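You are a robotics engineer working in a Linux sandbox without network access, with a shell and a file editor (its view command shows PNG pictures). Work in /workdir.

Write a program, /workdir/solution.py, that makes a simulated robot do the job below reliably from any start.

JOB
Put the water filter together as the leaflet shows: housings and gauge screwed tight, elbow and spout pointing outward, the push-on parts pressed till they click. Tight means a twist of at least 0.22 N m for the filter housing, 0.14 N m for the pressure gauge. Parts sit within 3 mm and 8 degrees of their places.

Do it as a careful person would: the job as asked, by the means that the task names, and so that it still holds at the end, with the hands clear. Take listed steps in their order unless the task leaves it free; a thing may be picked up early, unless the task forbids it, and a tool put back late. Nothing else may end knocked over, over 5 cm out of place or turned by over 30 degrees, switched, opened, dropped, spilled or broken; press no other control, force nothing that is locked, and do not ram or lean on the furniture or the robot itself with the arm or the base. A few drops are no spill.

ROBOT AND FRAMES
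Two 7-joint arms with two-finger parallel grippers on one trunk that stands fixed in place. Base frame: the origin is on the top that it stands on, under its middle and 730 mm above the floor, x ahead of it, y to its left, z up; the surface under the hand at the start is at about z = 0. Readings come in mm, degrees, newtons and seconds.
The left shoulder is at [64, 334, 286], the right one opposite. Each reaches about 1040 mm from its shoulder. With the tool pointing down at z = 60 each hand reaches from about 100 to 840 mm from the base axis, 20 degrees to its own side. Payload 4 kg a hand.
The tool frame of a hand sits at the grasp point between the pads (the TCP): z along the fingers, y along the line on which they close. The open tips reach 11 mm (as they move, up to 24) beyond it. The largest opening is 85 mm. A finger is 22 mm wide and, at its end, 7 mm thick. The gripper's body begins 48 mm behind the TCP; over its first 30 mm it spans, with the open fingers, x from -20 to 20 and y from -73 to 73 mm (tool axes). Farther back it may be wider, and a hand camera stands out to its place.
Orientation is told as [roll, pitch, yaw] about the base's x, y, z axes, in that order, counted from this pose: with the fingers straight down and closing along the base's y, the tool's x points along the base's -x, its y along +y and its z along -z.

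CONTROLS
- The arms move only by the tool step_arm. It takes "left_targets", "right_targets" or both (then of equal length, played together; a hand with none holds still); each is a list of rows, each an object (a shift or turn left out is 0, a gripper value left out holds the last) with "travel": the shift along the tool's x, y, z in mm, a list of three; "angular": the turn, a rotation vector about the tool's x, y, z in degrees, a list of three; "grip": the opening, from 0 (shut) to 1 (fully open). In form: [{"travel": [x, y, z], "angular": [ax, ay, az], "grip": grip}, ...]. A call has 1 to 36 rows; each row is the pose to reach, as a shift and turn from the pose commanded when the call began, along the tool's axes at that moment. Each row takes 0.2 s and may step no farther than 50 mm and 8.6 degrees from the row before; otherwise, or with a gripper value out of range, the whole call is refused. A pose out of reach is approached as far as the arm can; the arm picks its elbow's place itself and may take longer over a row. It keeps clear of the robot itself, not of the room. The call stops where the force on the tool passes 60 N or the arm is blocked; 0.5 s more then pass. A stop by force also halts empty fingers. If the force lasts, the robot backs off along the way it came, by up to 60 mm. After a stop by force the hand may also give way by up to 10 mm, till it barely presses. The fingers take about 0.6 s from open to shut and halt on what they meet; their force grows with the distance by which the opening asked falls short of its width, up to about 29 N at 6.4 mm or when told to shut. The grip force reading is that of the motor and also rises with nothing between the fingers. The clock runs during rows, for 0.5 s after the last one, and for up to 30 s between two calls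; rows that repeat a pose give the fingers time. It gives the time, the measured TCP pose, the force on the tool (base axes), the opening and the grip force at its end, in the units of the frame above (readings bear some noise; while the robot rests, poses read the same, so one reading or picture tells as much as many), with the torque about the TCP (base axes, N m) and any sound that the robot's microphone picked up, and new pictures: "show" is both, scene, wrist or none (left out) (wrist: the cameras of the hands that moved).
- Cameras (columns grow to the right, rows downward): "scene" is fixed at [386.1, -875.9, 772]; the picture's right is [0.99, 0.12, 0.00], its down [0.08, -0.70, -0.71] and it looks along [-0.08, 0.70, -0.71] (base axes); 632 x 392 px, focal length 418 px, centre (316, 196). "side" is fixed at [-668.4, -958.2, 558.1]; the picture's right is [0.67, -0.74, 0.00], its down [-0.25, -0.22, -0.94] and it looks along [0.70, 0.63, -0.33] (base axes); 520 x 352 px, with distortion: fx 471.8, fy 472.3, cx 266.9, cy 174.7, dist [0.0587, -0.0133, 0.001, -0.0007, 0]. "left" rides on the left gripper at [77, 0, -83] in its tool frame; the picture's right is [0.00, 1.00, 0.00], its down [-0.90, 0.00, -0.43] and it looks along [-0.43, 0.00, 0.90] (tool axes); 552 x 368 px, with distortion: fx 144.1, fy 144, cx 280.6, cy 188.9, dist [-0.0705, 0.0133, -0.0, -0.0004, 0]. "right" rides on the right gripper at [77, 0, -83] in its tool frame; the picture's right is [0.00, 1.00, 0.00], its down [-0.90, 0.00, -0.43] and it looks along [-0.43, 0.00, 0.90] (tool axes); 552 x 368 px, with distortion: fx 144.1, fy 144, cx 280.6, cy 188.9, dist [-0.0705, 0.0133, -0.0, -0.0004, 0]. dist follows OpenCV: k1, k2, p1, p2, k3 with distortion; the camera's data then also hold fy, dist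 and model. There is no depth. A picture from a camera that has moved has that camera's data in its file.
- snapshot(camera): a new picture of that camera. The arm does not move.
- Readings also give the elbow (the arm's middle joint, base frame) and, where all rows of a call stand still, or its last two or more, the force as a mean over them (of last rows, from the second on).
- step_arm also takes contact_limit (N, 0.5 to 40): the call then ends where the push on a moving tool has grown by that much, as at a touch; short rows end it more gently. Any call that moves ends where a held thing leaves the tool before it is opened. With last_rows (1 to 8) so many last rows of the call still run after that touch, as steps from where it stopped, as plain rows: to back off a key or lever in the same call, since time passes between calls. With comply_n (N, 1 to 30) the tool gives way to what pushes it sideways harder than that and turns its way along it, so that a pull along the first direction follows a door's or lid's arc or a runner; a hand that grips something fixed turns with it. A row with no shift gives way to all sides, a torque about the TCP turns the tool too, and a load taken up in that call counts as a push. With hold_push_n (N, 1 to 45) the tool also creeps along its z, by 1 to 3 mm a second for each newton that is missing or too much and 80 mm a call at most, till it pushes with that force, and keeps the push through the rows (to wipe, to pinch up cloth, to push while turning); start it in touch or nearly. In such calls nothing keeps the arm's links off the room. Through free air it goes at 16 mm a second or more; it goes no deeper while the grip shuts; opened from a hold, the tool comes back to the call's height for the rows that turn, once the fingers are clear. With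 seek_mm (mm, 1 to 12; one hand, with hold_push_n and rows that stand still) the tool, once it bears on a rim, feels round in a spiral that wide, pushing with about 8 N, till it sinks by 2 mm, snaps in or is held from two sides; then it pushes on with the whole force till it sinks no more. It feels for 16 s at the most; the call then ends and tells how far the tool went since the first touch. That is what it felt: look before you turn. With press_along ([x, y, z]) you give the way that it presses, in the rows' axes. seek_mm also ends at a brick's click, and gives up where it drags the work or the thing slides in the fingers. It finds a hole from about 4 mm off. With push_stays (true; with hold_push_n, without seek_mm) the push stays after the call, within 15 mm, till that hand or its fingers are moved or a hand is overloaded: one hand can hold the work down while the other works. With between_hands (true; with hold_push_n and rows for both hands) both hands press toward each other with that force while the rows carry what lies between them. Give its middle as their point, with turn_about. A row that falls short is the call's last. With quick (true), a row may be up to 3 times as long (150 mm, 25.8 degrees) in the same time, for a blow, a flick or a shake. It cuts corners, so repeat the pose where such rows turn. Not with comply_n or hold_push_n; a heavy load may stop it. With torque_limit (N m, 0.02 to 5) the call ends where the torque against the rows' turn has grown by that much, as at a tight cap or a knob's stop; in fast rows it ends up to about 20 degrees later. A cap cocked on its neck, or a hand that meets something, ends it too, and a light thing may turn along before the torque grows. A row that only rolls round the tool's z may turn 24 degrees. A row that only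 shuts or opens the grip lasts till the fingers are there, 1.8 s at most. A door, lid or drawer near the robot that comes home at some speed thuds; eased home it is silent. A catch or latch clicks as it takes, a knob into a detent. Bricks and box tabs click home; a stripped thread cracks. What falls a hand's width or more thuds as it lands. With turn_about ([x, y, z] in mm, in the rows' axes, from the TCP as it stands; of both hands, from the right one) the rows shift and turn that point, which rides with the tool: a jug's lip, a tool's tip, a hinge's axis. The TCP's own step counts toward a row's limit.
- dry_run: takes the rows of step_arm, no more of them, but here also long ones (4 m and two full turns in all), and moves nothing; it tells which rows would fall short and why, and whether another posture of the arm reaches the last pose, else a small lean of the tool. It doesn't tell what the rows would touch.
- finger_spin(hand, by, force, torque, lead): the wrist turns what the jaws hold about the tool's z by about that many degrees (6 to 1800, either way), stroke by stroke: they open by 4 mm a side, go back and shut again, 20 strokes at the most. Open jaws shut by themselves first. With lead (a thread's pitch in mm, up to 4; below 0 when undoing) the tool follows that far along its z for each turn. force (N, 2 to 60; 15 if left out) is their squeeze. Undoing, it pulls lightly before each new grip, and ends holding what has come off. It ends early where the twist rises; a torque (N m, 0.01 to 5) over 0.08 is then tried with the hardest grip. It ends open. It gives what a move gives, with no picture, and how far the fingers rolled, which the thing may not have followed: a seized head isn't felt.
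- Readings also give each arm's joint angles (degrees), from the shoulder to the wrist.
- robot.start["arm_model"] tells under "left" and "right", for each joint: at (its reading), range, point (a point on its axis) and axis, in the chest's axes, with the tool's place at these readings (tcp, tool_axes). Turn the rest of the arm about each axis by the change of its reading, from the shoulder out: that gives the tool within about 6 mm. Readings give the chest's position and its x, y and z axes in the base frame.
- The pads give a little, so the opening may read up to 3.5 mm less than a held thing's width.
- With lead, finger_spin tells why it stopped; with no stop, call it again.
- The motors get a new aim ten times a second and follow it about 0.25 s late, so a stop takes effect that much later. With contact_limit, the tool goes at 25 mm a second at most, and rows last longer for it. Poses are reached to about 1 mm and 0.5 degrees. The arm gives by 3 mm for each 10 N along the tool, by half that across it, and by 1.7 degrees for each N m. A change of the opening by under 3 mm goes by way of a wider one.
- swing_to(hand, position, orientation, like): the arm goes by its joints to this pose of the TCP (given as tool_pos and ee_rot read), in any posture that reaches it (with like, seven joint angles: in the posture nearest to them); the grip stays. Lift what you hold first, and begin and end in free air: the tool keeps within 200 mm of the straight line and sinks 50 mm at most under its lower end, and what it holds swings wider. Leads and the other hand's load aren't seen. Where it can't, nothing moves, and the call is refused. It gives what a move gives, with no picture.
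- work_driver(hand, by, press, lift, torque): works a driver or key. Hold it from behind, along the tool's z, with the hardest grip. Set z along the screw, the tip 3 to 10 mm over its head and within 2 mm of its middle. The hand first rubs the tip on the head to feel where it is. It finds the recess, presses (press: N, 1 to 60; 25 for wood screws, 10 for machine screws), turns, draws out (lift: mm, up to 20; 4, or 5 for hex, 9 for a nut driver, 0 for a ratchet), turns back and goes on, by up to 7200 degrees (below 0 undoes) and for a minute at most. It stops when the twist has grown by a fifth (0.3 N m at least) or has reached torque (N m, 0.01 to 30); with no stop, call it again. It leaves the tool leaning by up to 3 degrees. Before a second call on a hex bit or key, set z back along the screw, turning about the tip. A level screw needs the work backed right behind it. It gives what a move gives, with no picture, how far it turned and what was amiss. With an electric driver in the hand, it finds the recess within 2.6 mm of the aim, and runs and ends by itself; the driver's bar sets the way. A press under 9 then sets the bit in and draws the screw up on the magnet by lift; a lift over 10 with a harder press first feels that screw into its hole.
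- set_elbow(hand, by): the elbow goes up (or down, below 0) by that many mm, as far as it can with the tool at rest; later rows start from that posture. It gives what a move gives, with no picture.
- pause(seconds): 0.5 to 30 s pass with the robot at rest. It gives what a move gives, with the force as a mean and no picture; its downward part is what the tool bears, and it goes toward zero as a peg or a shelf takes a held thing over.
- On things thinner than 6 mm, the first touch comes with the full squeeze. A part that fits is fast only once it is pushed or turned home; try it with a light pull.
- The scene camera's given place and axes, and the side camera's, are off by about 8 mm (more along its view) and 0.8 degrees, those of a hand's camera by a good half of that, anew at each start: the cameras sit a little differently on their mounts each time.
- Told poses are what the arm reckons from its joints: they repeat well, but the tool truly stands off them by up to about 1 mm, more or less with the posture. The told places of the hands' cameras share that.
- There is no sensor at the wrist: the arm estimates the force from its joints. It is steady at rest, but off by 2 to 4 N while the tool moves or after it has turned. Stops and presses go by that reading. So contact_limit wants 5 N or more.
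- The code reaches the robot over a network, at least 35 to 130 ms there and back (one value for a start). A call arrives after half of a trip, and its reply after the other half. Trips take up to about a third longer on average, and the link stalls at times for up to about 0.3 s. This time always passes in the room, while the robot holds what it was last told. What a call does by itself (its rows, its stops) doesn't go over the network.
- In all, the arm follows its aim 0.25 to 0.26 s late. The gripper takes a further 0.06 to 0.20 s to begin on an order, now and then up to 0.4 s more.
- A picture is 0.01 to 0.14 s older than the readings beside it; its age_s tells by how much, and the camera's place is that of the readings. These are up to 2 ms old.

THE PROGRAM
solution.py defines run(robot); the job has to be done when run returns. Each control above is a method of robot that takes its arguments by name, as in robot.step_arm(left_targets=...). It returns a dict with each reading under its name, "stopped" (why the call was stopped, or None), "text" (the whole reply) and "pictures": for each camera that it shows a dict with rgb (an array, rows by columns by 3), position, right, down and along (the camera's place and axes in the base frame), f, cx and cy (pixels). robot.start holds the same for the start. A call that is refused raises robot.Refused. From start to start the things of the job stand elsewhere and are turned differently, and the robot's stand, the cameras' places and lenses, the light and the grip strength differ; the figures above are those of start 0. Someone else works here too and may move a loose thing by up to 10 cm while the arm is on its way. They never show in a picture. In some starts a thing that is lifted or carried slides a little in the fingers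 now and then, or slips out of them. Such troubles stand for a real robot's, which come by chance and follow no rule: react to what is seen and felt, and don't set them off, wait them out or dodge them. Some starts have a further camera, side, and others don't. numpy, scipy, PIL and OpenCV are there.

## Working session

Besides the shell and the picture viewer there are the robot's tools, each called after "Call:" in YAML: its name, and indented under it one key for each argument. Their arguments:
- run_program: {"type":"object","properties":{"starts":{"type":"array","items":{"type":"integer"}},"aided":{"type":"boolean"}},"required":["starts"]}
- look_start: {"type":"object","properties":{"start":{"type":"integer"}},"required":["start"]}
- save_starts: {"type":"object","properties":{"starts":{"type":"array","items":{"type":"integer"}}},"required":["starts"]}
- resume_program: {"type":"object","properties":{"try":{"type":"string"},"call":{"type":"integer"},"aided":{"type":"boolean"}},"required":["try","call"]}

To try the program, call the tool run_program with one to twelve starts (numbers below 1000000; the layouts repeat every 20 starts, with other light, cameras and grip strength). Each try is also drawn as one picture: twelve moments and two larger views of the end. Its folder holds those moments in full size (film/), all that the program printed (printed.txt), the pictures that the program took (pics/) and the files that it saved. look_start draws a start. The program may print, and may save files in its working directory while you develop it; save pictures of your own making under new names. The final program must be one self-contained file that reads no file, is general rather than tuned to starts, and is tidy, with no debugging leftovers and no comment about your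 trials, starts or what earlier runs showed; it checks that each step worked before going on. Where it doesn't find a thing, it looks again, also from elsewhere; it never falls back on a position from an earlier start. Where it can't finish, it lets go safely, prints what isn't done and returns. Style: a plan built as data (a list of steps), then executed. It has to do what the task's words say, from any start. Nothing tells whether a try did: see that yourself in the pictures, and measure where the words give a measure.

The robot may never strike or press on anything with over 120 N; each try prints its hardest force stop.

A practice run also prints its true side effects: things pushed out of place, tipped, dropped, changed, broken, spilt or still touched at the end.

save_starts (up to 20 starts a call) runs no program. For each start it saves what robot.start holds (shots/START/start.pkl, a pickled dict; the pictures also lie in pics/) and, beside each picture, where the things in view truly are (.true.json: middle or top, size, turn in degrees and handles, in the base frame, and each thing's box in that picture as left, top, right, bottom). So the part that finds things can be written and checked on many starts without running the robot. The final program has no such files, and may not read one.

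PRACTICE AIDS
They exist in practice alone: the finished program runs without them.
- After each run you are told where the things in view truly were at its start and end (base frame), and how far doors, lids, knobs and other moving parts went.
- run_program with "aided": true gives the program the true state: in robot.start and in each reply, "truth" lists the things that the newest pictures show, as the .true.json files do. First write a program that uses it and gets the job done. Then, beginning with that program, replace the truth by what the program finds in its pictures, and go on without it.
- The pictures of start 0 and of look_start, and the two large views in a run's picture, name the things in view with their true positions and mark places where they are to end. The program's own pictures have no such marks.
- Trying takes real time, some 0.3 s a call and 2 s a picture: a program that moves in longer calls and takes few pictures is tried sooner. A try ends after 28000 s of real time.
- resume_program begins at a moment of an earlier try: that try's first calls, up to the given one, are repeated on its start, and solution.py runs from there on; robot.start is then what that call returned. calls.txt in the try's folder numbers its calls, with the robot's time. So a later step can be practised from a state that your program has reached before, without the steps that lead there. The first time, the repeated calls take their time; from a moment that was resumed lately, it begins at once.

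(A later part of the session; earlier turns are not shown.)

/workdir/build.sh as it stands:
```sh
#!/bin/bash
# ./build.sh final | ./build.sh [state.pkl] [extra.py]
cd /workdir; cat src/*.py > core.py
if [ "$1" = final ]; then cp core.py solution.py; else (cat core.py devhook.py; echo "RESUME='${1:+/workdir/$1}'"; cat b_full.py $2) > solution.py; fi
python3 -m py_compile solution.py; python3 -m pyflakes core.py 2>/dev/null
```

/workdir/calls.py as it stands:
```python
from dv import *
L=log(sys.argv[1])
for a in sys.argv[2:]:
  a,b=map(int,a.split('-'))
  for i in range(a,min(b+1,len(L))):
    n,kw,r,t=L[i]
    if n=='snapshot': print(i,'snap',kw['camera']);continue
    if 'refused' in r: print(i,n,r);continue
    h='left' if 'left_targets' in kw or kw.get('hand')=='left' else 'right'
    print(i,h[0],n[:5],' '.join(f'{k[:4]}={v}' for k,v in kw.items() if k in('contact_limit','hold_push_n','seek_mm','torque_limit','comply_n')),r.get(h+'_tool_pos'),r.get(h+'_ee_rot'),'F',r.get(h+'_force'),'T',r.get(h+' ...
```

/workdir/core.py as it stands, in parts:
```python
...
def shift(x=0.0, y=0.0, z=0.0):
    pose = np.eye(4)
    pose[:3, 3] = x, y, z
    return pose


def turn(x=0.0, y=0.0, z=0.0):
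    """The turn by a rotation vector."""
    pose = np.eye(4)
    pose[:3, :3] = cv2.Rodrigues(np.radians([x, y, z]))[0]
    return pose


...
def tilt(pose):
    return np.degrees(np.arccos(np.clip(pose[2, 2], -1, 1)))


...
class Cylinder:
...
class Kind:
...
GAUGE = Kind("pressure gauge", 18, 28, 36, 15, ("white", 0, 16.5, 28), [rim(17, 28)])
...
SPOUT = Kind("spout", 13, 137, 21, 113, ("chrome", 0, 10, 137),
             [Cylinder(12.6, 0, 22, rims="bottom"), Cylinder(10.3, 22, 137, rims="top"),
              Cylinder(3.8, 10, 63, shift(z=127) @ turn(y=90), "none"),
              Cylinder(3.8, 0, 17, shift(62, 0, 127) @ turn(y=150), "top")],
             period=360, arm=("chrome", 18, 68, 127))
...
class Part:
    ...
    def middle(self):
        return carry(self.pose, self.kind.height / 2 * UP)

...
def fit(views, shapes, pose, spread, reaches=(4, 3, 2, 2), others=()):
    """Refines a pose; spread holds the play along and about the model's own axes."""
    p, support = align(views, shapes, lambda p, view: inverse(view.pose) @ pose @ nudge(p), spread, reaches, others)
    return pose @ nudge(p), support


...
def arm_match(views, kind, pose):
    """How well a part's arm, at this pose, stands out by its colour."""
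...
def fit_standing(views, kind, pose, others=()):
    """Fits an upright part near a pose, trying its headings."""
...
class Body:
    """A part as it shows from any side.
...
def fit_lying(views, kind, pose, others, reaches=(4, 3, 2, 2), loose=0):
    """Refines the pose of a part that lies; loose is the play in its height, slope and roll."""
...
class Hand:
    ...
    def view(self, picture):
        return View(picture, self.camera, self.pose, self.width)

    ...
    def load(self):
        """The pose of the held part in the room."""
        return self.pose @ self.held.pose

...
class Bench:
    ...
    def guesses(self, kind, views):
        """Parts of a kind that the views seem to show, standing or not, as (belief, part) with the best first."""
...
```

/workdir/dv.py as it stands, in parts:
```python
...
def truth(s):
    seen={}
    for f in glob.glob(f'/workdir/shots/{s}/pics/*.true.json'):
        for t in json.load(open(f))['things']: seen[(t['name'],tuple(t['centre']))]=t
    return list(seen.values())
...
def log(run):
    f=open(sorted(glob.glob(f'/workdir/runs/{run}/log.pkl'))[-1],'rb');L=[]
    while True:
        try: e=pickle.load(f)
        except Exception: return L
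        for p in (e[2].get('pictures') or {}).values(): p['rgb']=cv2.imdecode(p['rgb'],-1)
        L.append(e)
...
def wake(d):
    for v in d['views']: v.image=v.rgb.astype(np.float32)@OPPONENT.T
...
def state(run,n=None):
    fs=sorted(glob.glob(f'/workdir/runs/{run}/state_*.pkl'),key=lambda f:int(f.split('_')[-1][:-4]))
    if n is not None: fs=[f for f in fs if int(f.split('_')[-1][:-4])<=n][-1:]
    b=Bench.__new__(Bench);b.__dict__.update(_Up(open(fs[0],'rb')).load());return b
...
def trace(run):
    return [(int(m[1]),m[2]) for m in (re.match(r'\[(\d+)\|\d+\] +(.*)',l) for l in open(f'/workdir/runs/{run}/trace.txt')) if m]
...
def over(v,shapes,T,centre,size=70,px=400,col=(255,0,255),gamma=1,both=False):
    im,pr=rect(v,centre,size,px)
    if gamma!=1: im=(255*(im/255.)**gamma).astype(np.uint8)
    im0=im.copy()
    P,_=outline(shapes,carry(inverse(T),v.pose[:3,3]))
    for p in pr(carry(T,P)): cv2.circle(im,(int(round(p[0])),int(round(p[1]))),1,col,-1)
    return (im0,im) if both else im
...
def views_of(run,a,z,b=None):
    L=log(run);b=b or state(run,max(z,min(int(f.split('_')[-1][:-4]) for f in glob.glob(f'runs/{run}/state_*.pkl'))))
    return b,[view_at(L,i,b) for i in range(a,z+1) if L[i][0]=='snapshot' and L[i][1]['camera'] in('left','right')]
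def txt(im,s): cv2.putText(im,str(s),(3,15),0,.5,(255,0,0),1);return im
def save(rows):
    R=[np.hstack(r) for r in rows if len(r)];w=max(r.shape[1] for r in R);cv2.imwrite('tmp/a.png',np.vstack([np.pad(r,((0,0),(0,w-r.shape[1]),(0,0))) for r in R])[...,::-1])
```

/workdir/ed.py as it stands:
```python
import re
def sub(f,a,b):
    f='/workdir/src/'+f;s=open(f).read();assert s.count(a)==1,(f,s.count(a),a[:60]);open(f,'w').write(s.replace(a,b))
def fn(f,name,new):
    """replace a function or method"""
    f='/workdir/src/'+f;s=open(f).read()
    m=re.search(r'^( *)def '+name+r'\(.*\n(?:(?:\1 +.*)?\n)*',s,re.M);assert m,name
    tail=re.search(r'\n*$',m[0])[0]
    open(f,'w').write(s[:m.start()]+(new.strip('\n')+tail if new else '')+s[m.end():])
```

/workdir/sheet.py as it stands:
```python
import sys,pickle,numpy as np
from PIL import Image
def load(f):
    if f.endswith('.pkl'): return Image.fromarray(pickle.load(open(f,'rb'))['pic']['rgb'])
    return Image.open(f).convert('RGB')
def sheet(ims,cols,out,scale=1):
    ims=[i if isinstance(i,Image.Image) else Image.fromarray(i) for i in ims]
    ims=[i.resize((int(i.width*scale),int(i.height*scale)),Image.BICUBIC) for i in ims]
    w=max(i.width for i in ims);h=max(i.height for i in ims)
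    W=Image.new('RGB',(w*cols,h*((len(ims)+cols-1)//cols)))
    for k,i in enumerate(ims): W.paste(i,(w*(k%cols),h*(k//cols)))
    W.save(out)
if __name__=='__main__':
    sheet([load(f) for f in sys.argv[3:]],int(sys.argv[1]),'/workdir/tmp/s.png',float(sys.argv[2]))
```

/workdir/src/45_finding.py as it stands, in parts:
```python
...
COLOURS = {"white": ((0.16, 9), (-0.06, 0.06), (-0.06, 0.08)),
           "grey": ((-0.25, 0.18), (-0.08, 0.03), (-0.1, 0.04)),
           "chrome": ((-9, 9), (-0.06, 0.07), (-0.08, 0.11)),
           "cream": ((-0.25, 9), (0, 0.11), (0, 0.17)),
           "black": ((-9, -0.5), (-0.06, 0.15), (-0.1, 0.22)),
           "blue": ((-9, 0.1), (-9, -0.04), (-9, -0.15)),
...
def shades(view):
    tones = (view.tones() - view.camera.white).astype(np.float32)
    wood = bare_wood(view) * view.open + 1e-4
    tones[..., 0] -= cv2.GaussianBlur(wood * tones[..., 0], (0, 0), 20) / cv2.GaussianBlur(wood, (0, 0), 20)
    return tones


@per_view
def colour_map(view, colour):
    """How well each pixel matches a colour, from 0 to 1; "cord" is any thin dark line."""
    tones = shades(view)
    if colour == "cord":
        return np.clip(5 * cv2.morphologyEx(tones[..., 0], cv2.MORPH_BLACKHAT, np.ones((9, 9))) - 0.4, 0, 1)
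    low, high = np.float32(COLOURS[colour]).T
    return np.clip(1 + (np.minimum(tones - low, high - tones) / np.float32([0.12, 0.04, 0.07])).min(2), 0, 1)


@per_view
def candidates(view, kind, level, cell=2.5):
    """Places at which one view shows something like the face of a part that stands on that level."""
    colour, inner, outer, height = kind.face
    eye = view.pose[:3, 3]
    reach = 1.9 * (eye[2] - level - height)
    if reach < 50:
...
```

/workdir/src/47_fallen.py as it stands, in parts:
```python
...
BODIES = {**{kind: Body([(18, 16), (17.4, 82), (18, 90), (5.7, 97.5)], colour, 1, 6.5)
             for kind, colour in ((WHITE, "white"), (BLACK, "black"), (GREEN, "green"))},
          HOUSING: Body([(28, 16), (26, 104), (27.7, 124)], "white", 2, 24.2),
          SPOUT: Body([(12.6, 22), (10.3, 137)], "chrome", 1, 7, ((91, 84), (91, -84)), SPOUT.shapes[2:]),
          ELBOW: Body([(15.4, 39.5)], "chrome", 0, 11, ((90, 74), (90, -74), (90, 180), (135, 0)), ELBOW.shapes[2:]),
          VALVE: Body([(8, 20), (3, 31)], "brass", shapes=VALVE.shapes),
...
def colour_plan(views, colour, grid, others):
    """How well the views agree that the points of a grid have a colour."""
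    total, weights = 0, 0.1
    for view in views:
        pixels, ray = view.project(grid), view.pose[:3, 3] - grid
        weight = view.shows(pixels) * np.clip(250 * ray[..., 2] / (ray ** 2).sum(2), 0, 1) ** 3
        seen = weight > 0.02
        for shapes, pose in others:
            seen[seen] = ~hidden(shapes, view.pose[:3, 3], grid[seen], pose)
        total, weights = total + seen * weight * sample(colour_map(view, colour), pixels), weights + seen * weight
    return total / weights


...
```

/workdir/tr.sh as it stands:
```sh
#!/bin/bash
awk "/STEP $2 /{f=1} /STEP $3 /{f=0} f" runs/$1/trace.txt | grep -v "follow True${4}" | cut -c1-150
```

View /workdir/tmp/a.png

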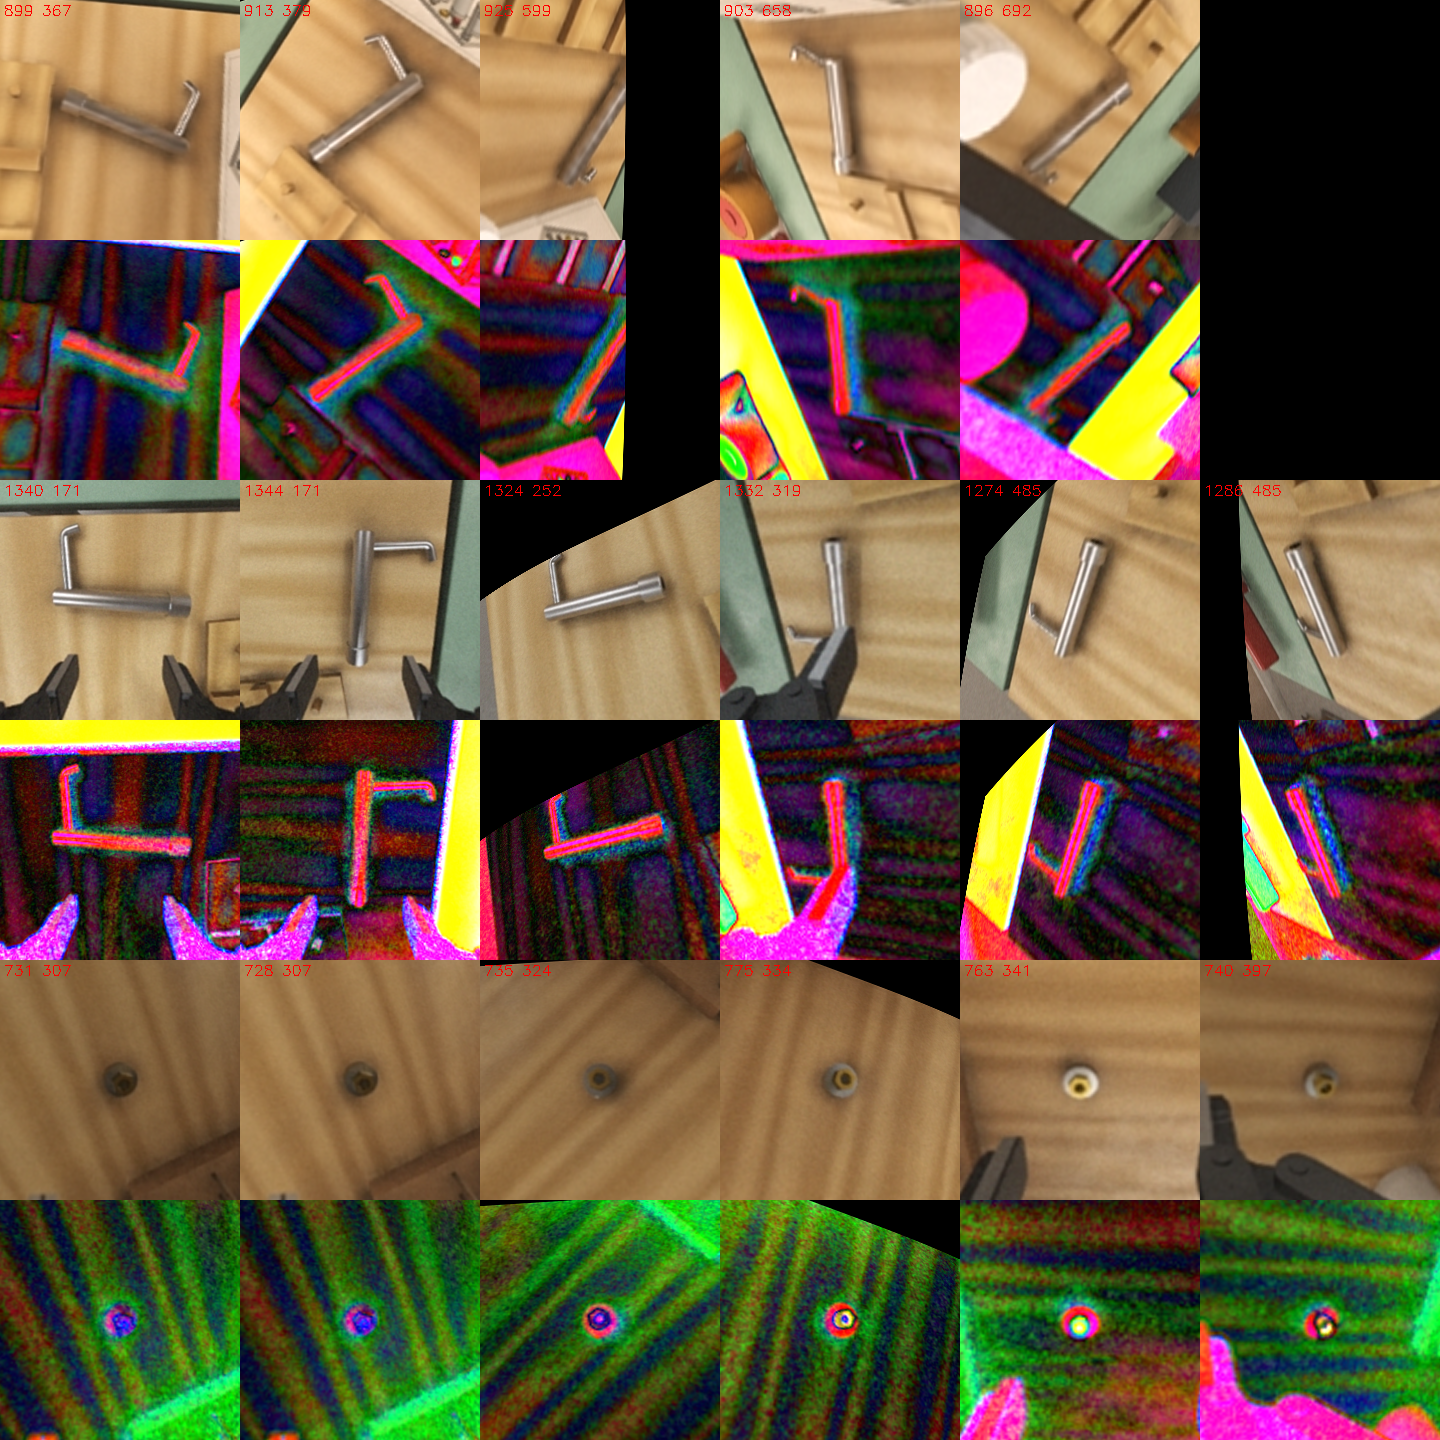

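```bash
cd /workdir && cat > e.py <<'E'
from ed import *
fn('45_finding.py','colour_map','''
def colour_map(view, colour):
    """How well each pixel matches a colour, from 0 to 1.

    "cord" is any thin dark line, and "metal", which mirrors the room, is anything that is unlike the table's wood.
    """
    tones, wood = shades(view), view.camera.wood[1:].astype(np.float32)
    if colour == "cord":
        return np.clip(5 * cv2.morphologyEx(tones[..., 0], cv2.MORPH_BLACKHAT, np.ones((9, 9))) - 0.4, 0, 1)
    if colour == "metal":
        off_colour = abs(tones[..., 1:] @ wood / (wood @ wood) - 1)
        return np.clip(4 * np.maximum(off_colour, -0.15 - tones[..., 0]) - 1, 0, 1)
    low, high = np.float32(COLOURS[colour]).T
    return np.clip(1 + (np.minimum(tones - low, high - tones) / np.float32([0.12, 0.04, 0.07])).min(2), 0, 1)
''')
f='/workdir/src/47_fallen.py';s=open(f).read().replace('"chrome"','"metal"');open(f,'w').write(s)
E
python3 e.py; ./build.sh; cat > t15.py <<'E'
from dv import *
D=pickle.load(open('tmp/slips.pkl','rb'))
rows=[]
for d,kind,sets in zip(D,(SPOUT,SPOUT,GAUGE),([[899],[899,913],[881,883,885,899]],[[1324],[1340,1344],[1260,1274,1332]],[[728],[728,735],[735,775,763]])):
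    wake(d);b=state(d['run'],d['n']);row=[]
    for s in sets:
        V=[v for v in d['views'] if v.i in s];t=time.time()
        F=b.guesses(kind,V)
        print(d['c'],s,[('%.2f'%f,*p.middle().round().astype(int).tolist(),round(tilt(p.pose))) for f,p in F[:4]],'%.0fs'%(time.time()-t))
        if F:
            p=F[0][1];row.append(over(V[-1],BODIES[kind].shapes,p.pose,p.middle(),kind.height*1.5+20,400))
    rows.append(row)
save(rows)
E
python3 t15.py
```

```text
(322, 490) [899] [('0.34', 327, 487, 12, 91), ('0.27', 305, 634, 12, 91), ('0.26', 326, 487, 12, 91), ('0.26', 306, 495, 12, 91)] 5s
(322, 490) [899, 913] [('0.41', 328, 487, 12, 91), ('0.33', 327, 487, 12, 91), ('0.30', 305, 495, 12, 91), ('0.27', 306, 495, 12, 91)] 7s
(322, 490) [881, 883, 885, 899] [('0.33', 327, 487, 12, 91), ('0.28', 302, 634, 12, 91), ('0.27', 281, 634, 12, 91), ('0.26', 306, 495, 12, 91)] 11s
(114, 591) [1324] [('0.42', 114, 591, 12, 91), ('0.37', 114, 591, 12, 91), ('0.28', 114, 591, 12, 91), ('0.26', 129, 590, 12, 91)] 2s
(114, 591) [1340, 1344] [('0.34', 116, 591, 12, 91), ('0.34', 115, 591, 12, 91), ('0.25', 129, 589, 12, 91), ('0.24', 129, 589, 12, 91)] 2s
(114, 591) [1260, 1274, 1332] [('0.29', 309, 33, 94, 0), ('0.22', 114, 596, 12, 91), ('0.19', 114, 597, 12, 91), ('0.14', 297, 330, 12, 91)] 9s
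(258, -167) [728] [('0.36', 258, -166, 14, 180), ('0.31', 260, -161, 18, 40), ('0.31', 251, -171, 18, 90)] 3s
(258, -167) [728, 735] [('0.38', 258, -166, 14, 180), ('0.29', 258, -167, 18, 40), ('0.22', 251, -172, 18, 90), ('0.14', 280, 283, 40, 0)] 4s
(258, -167) [735, 775, 763] [('0.48', 259, -166, 14, 180), ('0.34', 252, -166, 18, 40), ('0.20', 355, 216, 40, 0), ('0.19', 274, 134, 40, 0)] 8s
```

View /workdir/tmp/a.png

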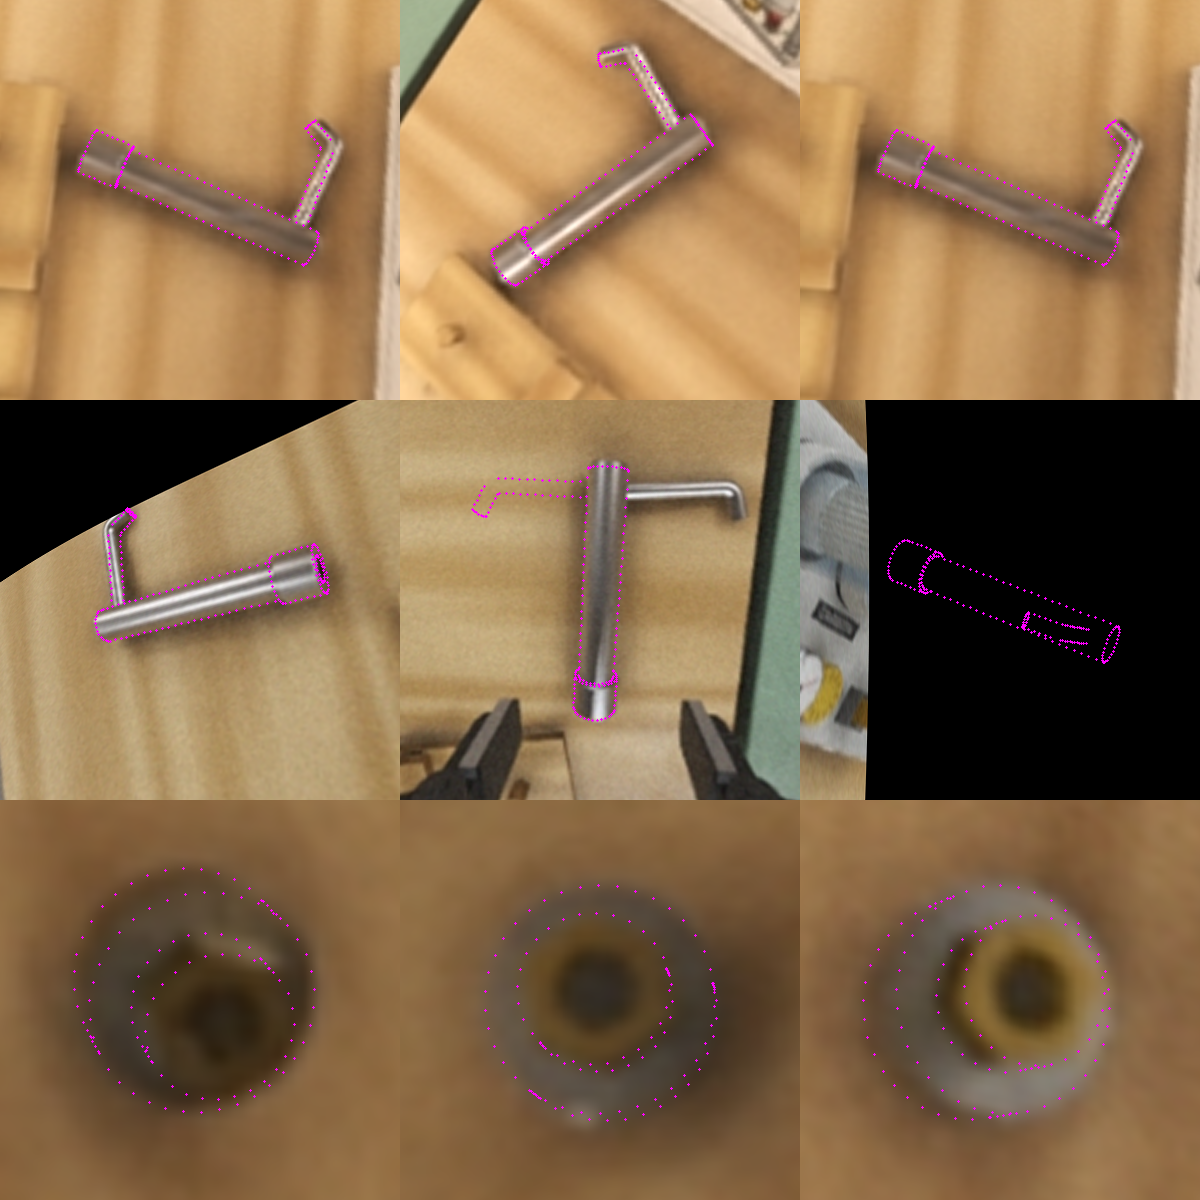

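```bash
cd /workdir && cat > t.py <<'E'
from dv import *
D=pickle.load(open('tmp/slips.pkl','rb'))
d=D[1];wake(d);b=state(d['run'],d['n']);kind=SPOUT
V=[v for v in d['views'] if v.i in (1324,)]
p=b.guesses(kind,V)[0][1]
V=[v for v in d['views'] if 1334<v.i<1345]
print([(v.i,v.name) for v in V])
rows=[]
for loose in (0,6):
    pose,s=fit_lying(V,kind,p.pose,(),(6,5,4,3,2,2),loose);print(s,Part(kind,pose).middle(),tilt(pose),np.degrees(np.arctan2(pose[2,1],-pose[2,0])),arm_match(V,kind,pose))
    rows.append([over(v,BODIES[kind].shapes,pose,p.middle(),190,550) for v in V])
save(rows)
E
python3 t.py
```

```text
[(1336, 'left'), (1340, 'left'), (1344, 'left')]
0.4391804984571131 [115.3  590.88  11.93] 91.0 -84.0 0.49056670137991504
0.517278331916106 [115.08 590.98  13.85] 90.46756136096523 -89.09462220211208 0.6842259366298095
```

View /workdir/tmp/a.png

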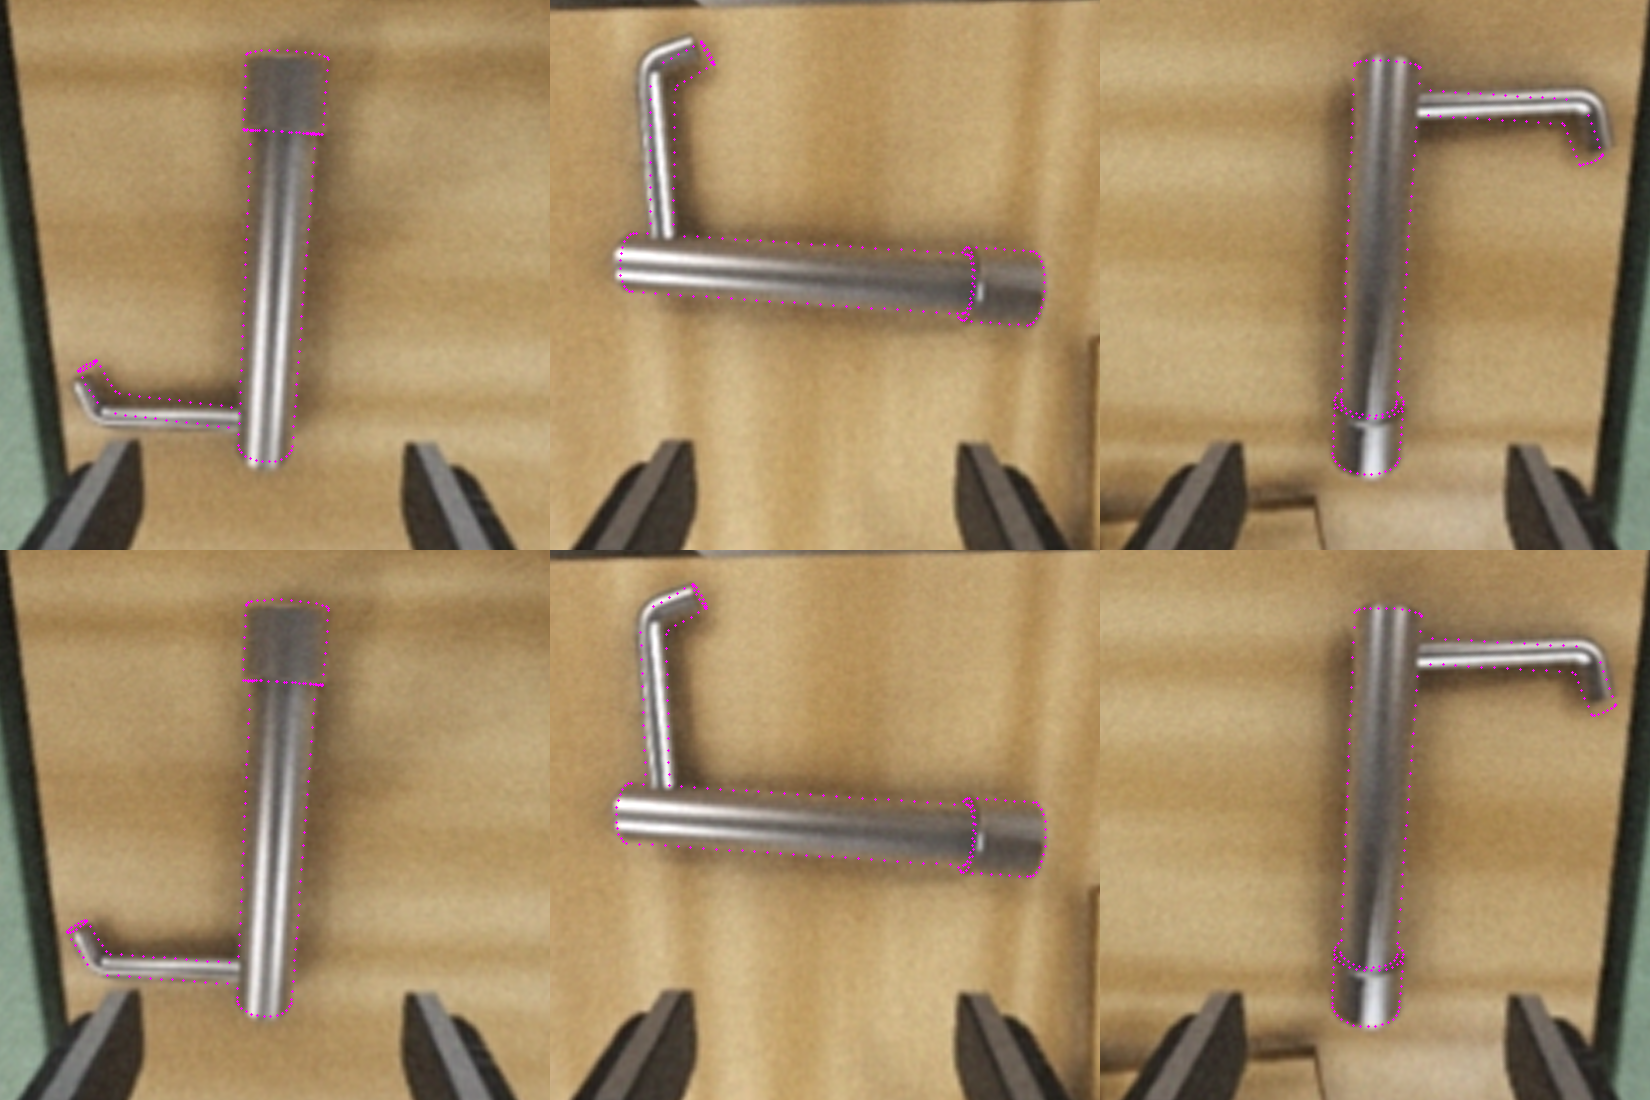

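```bash
cd /workdir && cat > t.py <<'E'
from dv import *
S={}
for s in range(20):
    for t in truth(s):
        S.setdefault(t['name'],t)
for k,t in S.items(): print(k,t['centre'],t.get('size'))
D=pickle.load(open('tmp/slips.pkl','rb'))
d=D[1];wake(d);b=state(d['run'],d['n']);kind=SPOUT
p=b.guesses(kind,[v for v in d['views'] if v.i in (1324,)])[0][1]
V=[v for v in d['views'] if 1334<v.i<1345]
import core
res=[]
for H,A,F,R,L in product((137,139,141),(127,129,131),(20,22),(10.3,11),(62,64)):
    arm=[Cylinder(3.8, 10, L+1, shift(z=A) @ turn(y=90), "none"),Cylinder(3.8, 0, 17, shift(L, 0, A) @ turn(y=150), "top")]
    BODIES[SPOUT]=Body([(12.6, F), (R, H)], "metal", 1, 7, ((91, 84), (91, -84)), arm)
    pose,s=fit_lying(V,kind,p.pose,(),(6,5,4,3,2,2),0);res.append((round(s,3),H,A,F,R,L))
print(sorted(res)[::-1][:10])
E
python3 t.py
```

```text
filter base [283.0, -129.0, 28.0] [280.0, 150.0, 55.0]
sealing ring [210.0, 235.0, 19.0] [56.0, 56.0, 4.0]
white cartridge [369.0, 322.0, 49.0] [36.0, 36.0, 98.0]
centering cap [125.0, 163.0, 8.0] [43.0, 43.0, 15.0]
black cartridge [385.0, 141.0, 49.0] [36.0, 36.0, 98.0]
green cartridge [360.0, 73.0, 49.0] [36.0, 36.0, 98.0]
inlet screen [434.0, -252.0, 12.0] [14.0, 14.0, 24.0]
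spout collar [351.0, -431.0, 4.0] [36.0, 36.0, 8.0]
filter housing [507.0, -293.0, 62.0] [56.0, 56.0, 124.0]
inlet elbow [183.0, -391.0, 20.0] [50.0, 31.0, 40.0]
pressure gauge [461.0, -98.0, 14.0] [36.0, 36.0, 28.0]
[(0.544, 139, 131, 20, 10.3, 64), (0.54, 139, 131, 20, 10.3, 62), (0.539, 139, 131, 22, 10.3, 62), (0.536, 139, 129, 20, 10.3, 62), (0.534, 139, 131, 22, 10.3, 64), (0.532, 137, 131, 20, 10.3, 64), (0.525, 139, 129, 22, 10.3, 62), (0.524, 141, 131, 22, 10.3, 62), (0.524, 137, 131, 20, 10.3, 62), (0.52, 137, 129, 20, 10.3, 62)]
```

```bash
cd /workdir && cat > t.py <<'E'
from dv import *
S=set()
for run in ('030_start57','030_start48'):
  for e in log(run):
    for t in e[2].get('truth') or []:
        if t['name']=='spout': S.add((tuple(t['centre']),tuple(t['size']),t['tilt']))
print(sorted(S)[:12])
E
python3 t.py; grep -h -i "spout" runs/030_start57/*.txt | head -5 | cut -c1-200
```

```text
[]
[28|106] SURVEY 11 missing [] [('housing', 516, 186), ('housing', 323, 22), ('housing', 137, -69), ('cap', 65, 439), ('cap', 134, 547), ('cap', 398, 641), ('cartridge', 459, 300), ('cartridge', 425, 4
[606|1014] STEP 12 spout collar real 1585
[606|1014] CHOOSE 12 spout collar (186, -181, 4, 0) ('left', 'lean', 8, 'tw', 0, 'yaw', -10) via None
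[931|1497] STEP 19 spout real 2143
[931|1497] CHOOSE 19 spout (324, 669, 68, 0) ('left', 'lean', 0, 'tw', 0, 'yaw', 0) via None
```

```bash
cd /workdir && cat > t.py <<'E'
from dv import *
import dataclasses
def mk(H,A):
  return Kind("spout", 13, H, 21, H-24, ("chrome", 0, 10, H),
             [Cylinder(12.6, 0, 21, rims="bottom"), Cylinder(10.3, 21, H, rims="top"),
              Cylinder(3.8, 10, 64, shift(z=A) @ turn(y=90), "none"),
              Cylinder(3.8, 0, 17, shift(63, 0, A) @ turn(y=150), "top")],
             period=360, arm=("chrome", 18, 68, A))
for run in ('030_start57','030_start55','030_start54','030_start50','030_start65'):
    T=trace(run);n=[n for n,s in T if s.startswith('CHOOSE 19')][0]
    b,V=views_of(run,n+1,n+12,state(run,n));p=[p for p in b.loose if p.kind is SPOUT][0];V=V[:3]
    out=[]
    for k in (SPOUT,mk(139,130.5),mk(140,131),mk(138,129)):
        pose,s=fit_standing(V,k,p.pose);out.append(('%.2f'%s,['%.2f'%fit([v],k.shapes,pose,(0.01,0.01,0,0,0,0),(2,))[1] for v in V]))
    print(run,out)
E
python3 t.py
```

```text
030_start57 [('0.75', ['0.68', '0.80', '0.76']), ('0.78', ['0.75', '0.80', '0.80']), ('0.76', ['0.75', '0.79', '0.74']), ('0.77', ['0.72', '0.80', '0.80'])]
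030_start55 [('0.58', ['0.60', '0.60', '0.55']), ('0.65', ['0.67', '0.67', '0.65']), ('0.68', ['0.68', '0.69', '0.67']), ('0.61', ['0.63', '0.64', '0.56'])]
030_start54 [('0.62', ['0.72', '0.62', '0.55']), ('0.67', ['0.75', '0.64', '0.64']), ('0.68', ['0.76', '0.64', '0.66']), ('0.64', ['0.77', '0.59', '0.59'])]
030_start50 [('0.73', ['0.75', '0.78', '0.63']), ('0.76', ['0.73', '0.80', '0.75']), ('0.75', ['0.74', '0.78', '0.74']), ('0.75', ['0.73', '0.81', '0.71'])]Traceback (most recent call last):
  File "/workdir/t.py", line 11, in <module>
    b,V=views_of(run,n+1,n+12,state(run,n));p=[p for p in b.loose if p.kind is SPOUT][0];V=V[:3]
                                              ~~~~~~~~~~~~~~~~~~~~~~~~~~~~~~~~~~~~~~~^^^
IndexError: list index out of range
```

```bash
cd /workdir && ./tr.sh 030_start48 5 6 | grep -v "guess\|look" | head -60; ./tr.sh 030_start58 5 6 | grep -v "guess\|look" | head -40
```

```text
[411|1043] STEP 5 green cartridge real 1559
[411|1043] CHOOSE 5 green cartridge (422, 319, 49, 0) ('left', 'lean', 0, 'tw', 0, 'yaw', -30) via None
[425|1072] TROUBLE the green cartridge is not in the fingers
[428|1072] STEP 5 green cartridge real 1587
[440|1093] SEARCH green cartridge 4 [('cartridge', 344, 354, 18, 90)]
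[440|1093] CHOOSE 5 green cartridge (344, 354, 18, 90) ('left', 'lean', -55, 'tw', 0, 'yaw', -350) via [480.  10.   0.   0.]
[454|1150]  load [-0.4  0.3 -0.  -0.  -0.  -0. ] sup 0.64 0.66 [ 0.2 -0.3  0.2  0.   1.4  0. ]
[455|1152] TROUBLE the green cartridge is not in the fingers
[459|1153] STEP 5 green cartridge real 1694
[474|1194] SEARCH green cartridge 5 [('cartridge', 507, -8, 18, 90)]
[474|1194] CHOOSE 5 green cartridge (507, -8, 18, 90) ('right', 'lean', 60, 'tw', 0, 'yaw', -190) via [ 330. -320.    0.    0.]
[492|1262]  load [ 0.  -0.5  0.  -0.  -0.  -0. ] sup 0.67 0.76 [-0.4  0.4 -0.7  0.   2.6  0. ]
[497|1270]  stood ('cartridge', 331, -320, 50, 0)
[497|1270] CHOOSE 5 green cartridge (330, -320, 49, 0) ('right', 'lean', 0, 'tw', 0, 'yaw', -350) via None
[510|1293]  load [ 0.2 -0.9  0.  -0.  -0.  -0. ] sup 0.73 0.73 [ 0.3  0.8 -0.4  0.   0.2  0. ]
[510|1293]  base True [ 0.   0.7  0.  -0. ] sup 0.78
[512|1294]  load [-0.1  0.1  0.  -0.  -0.  -0. ] sup 0.76 0.76 [-0.2 -0.1  0.1  0.   0.1  0. ]
[512|1294]  base True [-0.1 -0.8  0.   0. ] sup 0.77
[515|1299]  press 7  [294.9 -14.2  41.1] -> [294.9 -14.1  41. ]  
[515|1299]  on [294.9 -14.1  41. ] []
[516|1301]  press 3  [294.9 -14.1  41. ] -> [295.  -14.1  41.1]  
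[519|1303]  seated [ 0.7 -0.1 -0.9  0.   0.   0. ] sup 0.77 0.77 []
[311|498] STEP 5 green cartridge real 1050
[311|498] CHOOSE 5 green cartridge (275, 567, 49, 0) ('left', 'lean', 0, 'tw', 0, 'yaw', -330) via None
[322|516] TROUBLE the green cartridge is not in the fingers
[325|516] STEP 5 green cartridge real 1071
[337|537] SEARCH green cartridge 4 [('cartridge', 317, 485, 18, 90)]
[337|537] CHOOSE 5 green cartridge (317, 485, 18, 90) ('left', 'lean', 60, 'tw', 0, 'yaw', -170) via [340.  30.   0.   0.]
[347|583] TROUBLE the green cartridge is not in the fingers
[350|583] STEP 5 green cartridge real 1154
[352|585] TROUBLE the left hand did not get where it was sent
[355|585] STEP 5 green cartridge real 1160
[369|625] SEARCH green cartridge 5 [('cartridge', 266, 533, 18, 90)]
[369|625] CHOOSE 5 green cartridge (266, 533, 18, 90) ('left', 'lean', -135, 'tw', 0, 'yaw', 0) via [340.6 701.1  17.9  52.9]
[373|651]  LOST [('green cartridge', array([291.1, 491.3,  18. , 120.7]))] sup 0.00 like 0.00
[387|689] SEARCH green cartridge 5 [('cartridge', 266, 533, 18, 90)]
[387|689]  follow False [0. 0. 0. 0.] sup 0.79 like 0.00
[387|689] CHOOSE 5 green cartridge (266, 533, 18, 90) ('left', 'lean', -135, 'tw', 0, 'yaw', 0) via [340.6 701.1  17.9  52.9]
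[391|713]  LOST [('green cartridge', array([291.1, 491.3,  18. , 120.7]))] sup 0.00 like 0.00
[405|750] SEARCH green cartridge 5 [('cartridge', 266, 534, 18, 90)]
[405|750]  follow False [0. 0. 0. 0.] sup 0.79 like 0.00
[405|750] CHOOSE 5 green cartridge (266, 534, 18, 90) ('left', 'lean', -135, 'tw', 0, 'yaw', 0) via [340.6 701.1  17.9  52.9]
[409|775]  LOST [('green cartridge', array([291.1, 491.5,  18. , 120.7]))] sup 0.00 like 0.00
[423|813] SEARCH green cartridge 5 [('cartridge', 266, 533, 18, 90)]
[423|813]  follow False [0. 0. 0. 0.] sup 0.77 like 0.00
[423|813] CHOOSE 5 green cartridge (266, 533, 18, 90) ('left', 'lean', -135, 'tw', 0, 'yaw', 0) via [340.6 701.1  17.9  52.9]
[427|836]  LOST [('green cartridge', array([291.1, 491.2,  18. , 120.6]))] sup 0.00 like 0.00
[441|874] SEARCH green cartridge 5 [('cartridge', 266, 534, 18, 90)]
[441|874]  follow False [0. 0. 0. 0.] sup 0.78 like 0.00
[441|874] CHOOSE 5 green cartridge (266, 534, 18, 90) ('left', 'lean', -135, 'tw', 0, 'yaw', 0) via [340.6 701.1  17.9  52.9]
[445|899]  LOST [('green cartridge', array([291. , 491.3,  18. , 120.6]))] sup 0.00 like 0.00
[459|936] SEARCH green cartridge 5 [('cartridge', 266, 533, 18, 90)]
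[459|936]  follow False [0. 0. 0. 0.] sup 0.78 like 0.00
[459|936] CHOOSE 5 green cartridge (266, 533, 18, 90) ('left', 'lean', -135, 'tw', 0, 'yaw', 0) via [340.6 701.1  17.9  52.9]
[463|961]  LOST [('green cartridge', array([291. , 491.4,  18. , 120.7]))] sup 0.00 like 0.00
[477|1010] SEARCH green cartridge 5 [('cartridge', 266, 533, 18, 90)]
[477|1010]  follow False [0. 0. 0. 0.] sup 0.74 like 0.00
[477|1010] CHOOSE 5 green cartridge (266, 533, 18, 90) ('left', 'lean', -135, 'tw', 0, 'yaw', 0) via [340.6 701.1  17.9  52.9]
[481|1034]  LOST [('green cartridge', array([291.2, 491.3,  18. , 120.6]))] sup 0.00 like 0.00
[495|1072] SEARCH green cartridge 5 [('cartridge', 266, 534, 18, 90)]
[495|1072]  follow False [0. 0. 0. 0.] sup 0.75 like 0.00
[495|1072] CHOOSE 5 green cartridge (266, 534, 18, 90) ('left', 'lean', -135, 'tw', 0, 'yaw', -350) via [340.6 701.1  17.9  52.9]
```

```bash
cd /workdir && python3 calls.py 030_start48 446-456; python3 calls.py 030_start58 342-347; cat > t.py <<'E'
from dv import *
b,V=views_of('030_start48',441,456);b2,V2=views_of('030_start58',338,348)
V=[v for v in V if v.name=='left'];V2=[v for v in V2 if v.name=='left']
save([[txt(v.rgb.copy(),v.i) for v in V[-3:]],[txt(v.rgb.copy(),v.i) for v in V2[-3:]]])
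E
python3 t.py
```

```text
446 l step_  [350.3, 362.6, 72.4] [-11.9, -34.7, -105.4] F [-0.9, -0.6, 0.8] T 0.38 w 52.4  
447 l step_ cont=10 [350.6, 364.0, 31.3] [-12.0, -34.3, -105.4] F [0.4, -2.0, -1.2] T -0.22 w 52.4  
448 snap left
449 l step_  [350.8, 364.2, 31.6] [-12.0, -34.2, -105.4] F [0.9, -1.5, -1.1] T -0.25 w 34.4  
450 l step_  [350.0, 364.2, 241.5] [-12.0, -34.3, -105.4] F [-0.1, -0.6, -3.8] T 0.0 w 34.4  
451 l swing  [349.7, 261.5, 261.5] [-0.1, 0.1, -174.1] F [0.8, 1.9, -3.3] T -0.39 w 34.4  
452 l swing  [270.0, 69.5, 251.3] [0.0, -0.1, 125.8] F [3.1, 1.5, -2.7] T -0.28 w 34.4  
453 l swing  [468.9, 19.3, 239.5] [0.1, 55.0, 139.8] F [1.5, 0.5, -3.8] T -0.59 w 34.4  
454 snap left
455 l step_  [470.3, 17.5, 74.7] [0.2, 55.5, 140.4] F [1.0, 0.9, -2.1] T -0.5 w 0.0 thud 
456 snap left
342 snap left
343 l step_  [312.9, 496.8, 73.0] [11.5, 29.5, 122.1] F [0.0, -1.7, -0.2] T 0.01 w 52.5  
344 l step_ cont=10 [313.6, 497.5, 31.6] [11.6, 29.5, 121.6] F [0.7, -0.6, 0.0] T 0.2 w 52.5  
345 snap left
346 l step_  [313.7, 497.6, 31.5] [11.6, 29.5, 121.6] F [0.8, -0.4, 0.5] T 0.24 w 34.5  
347 l step_  [312.5, 496.4, 240.5] [11.4, 29.2, 121.5] F [1.5, -1.0, 0.0] T -0.24 w 0.0 thud 
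```

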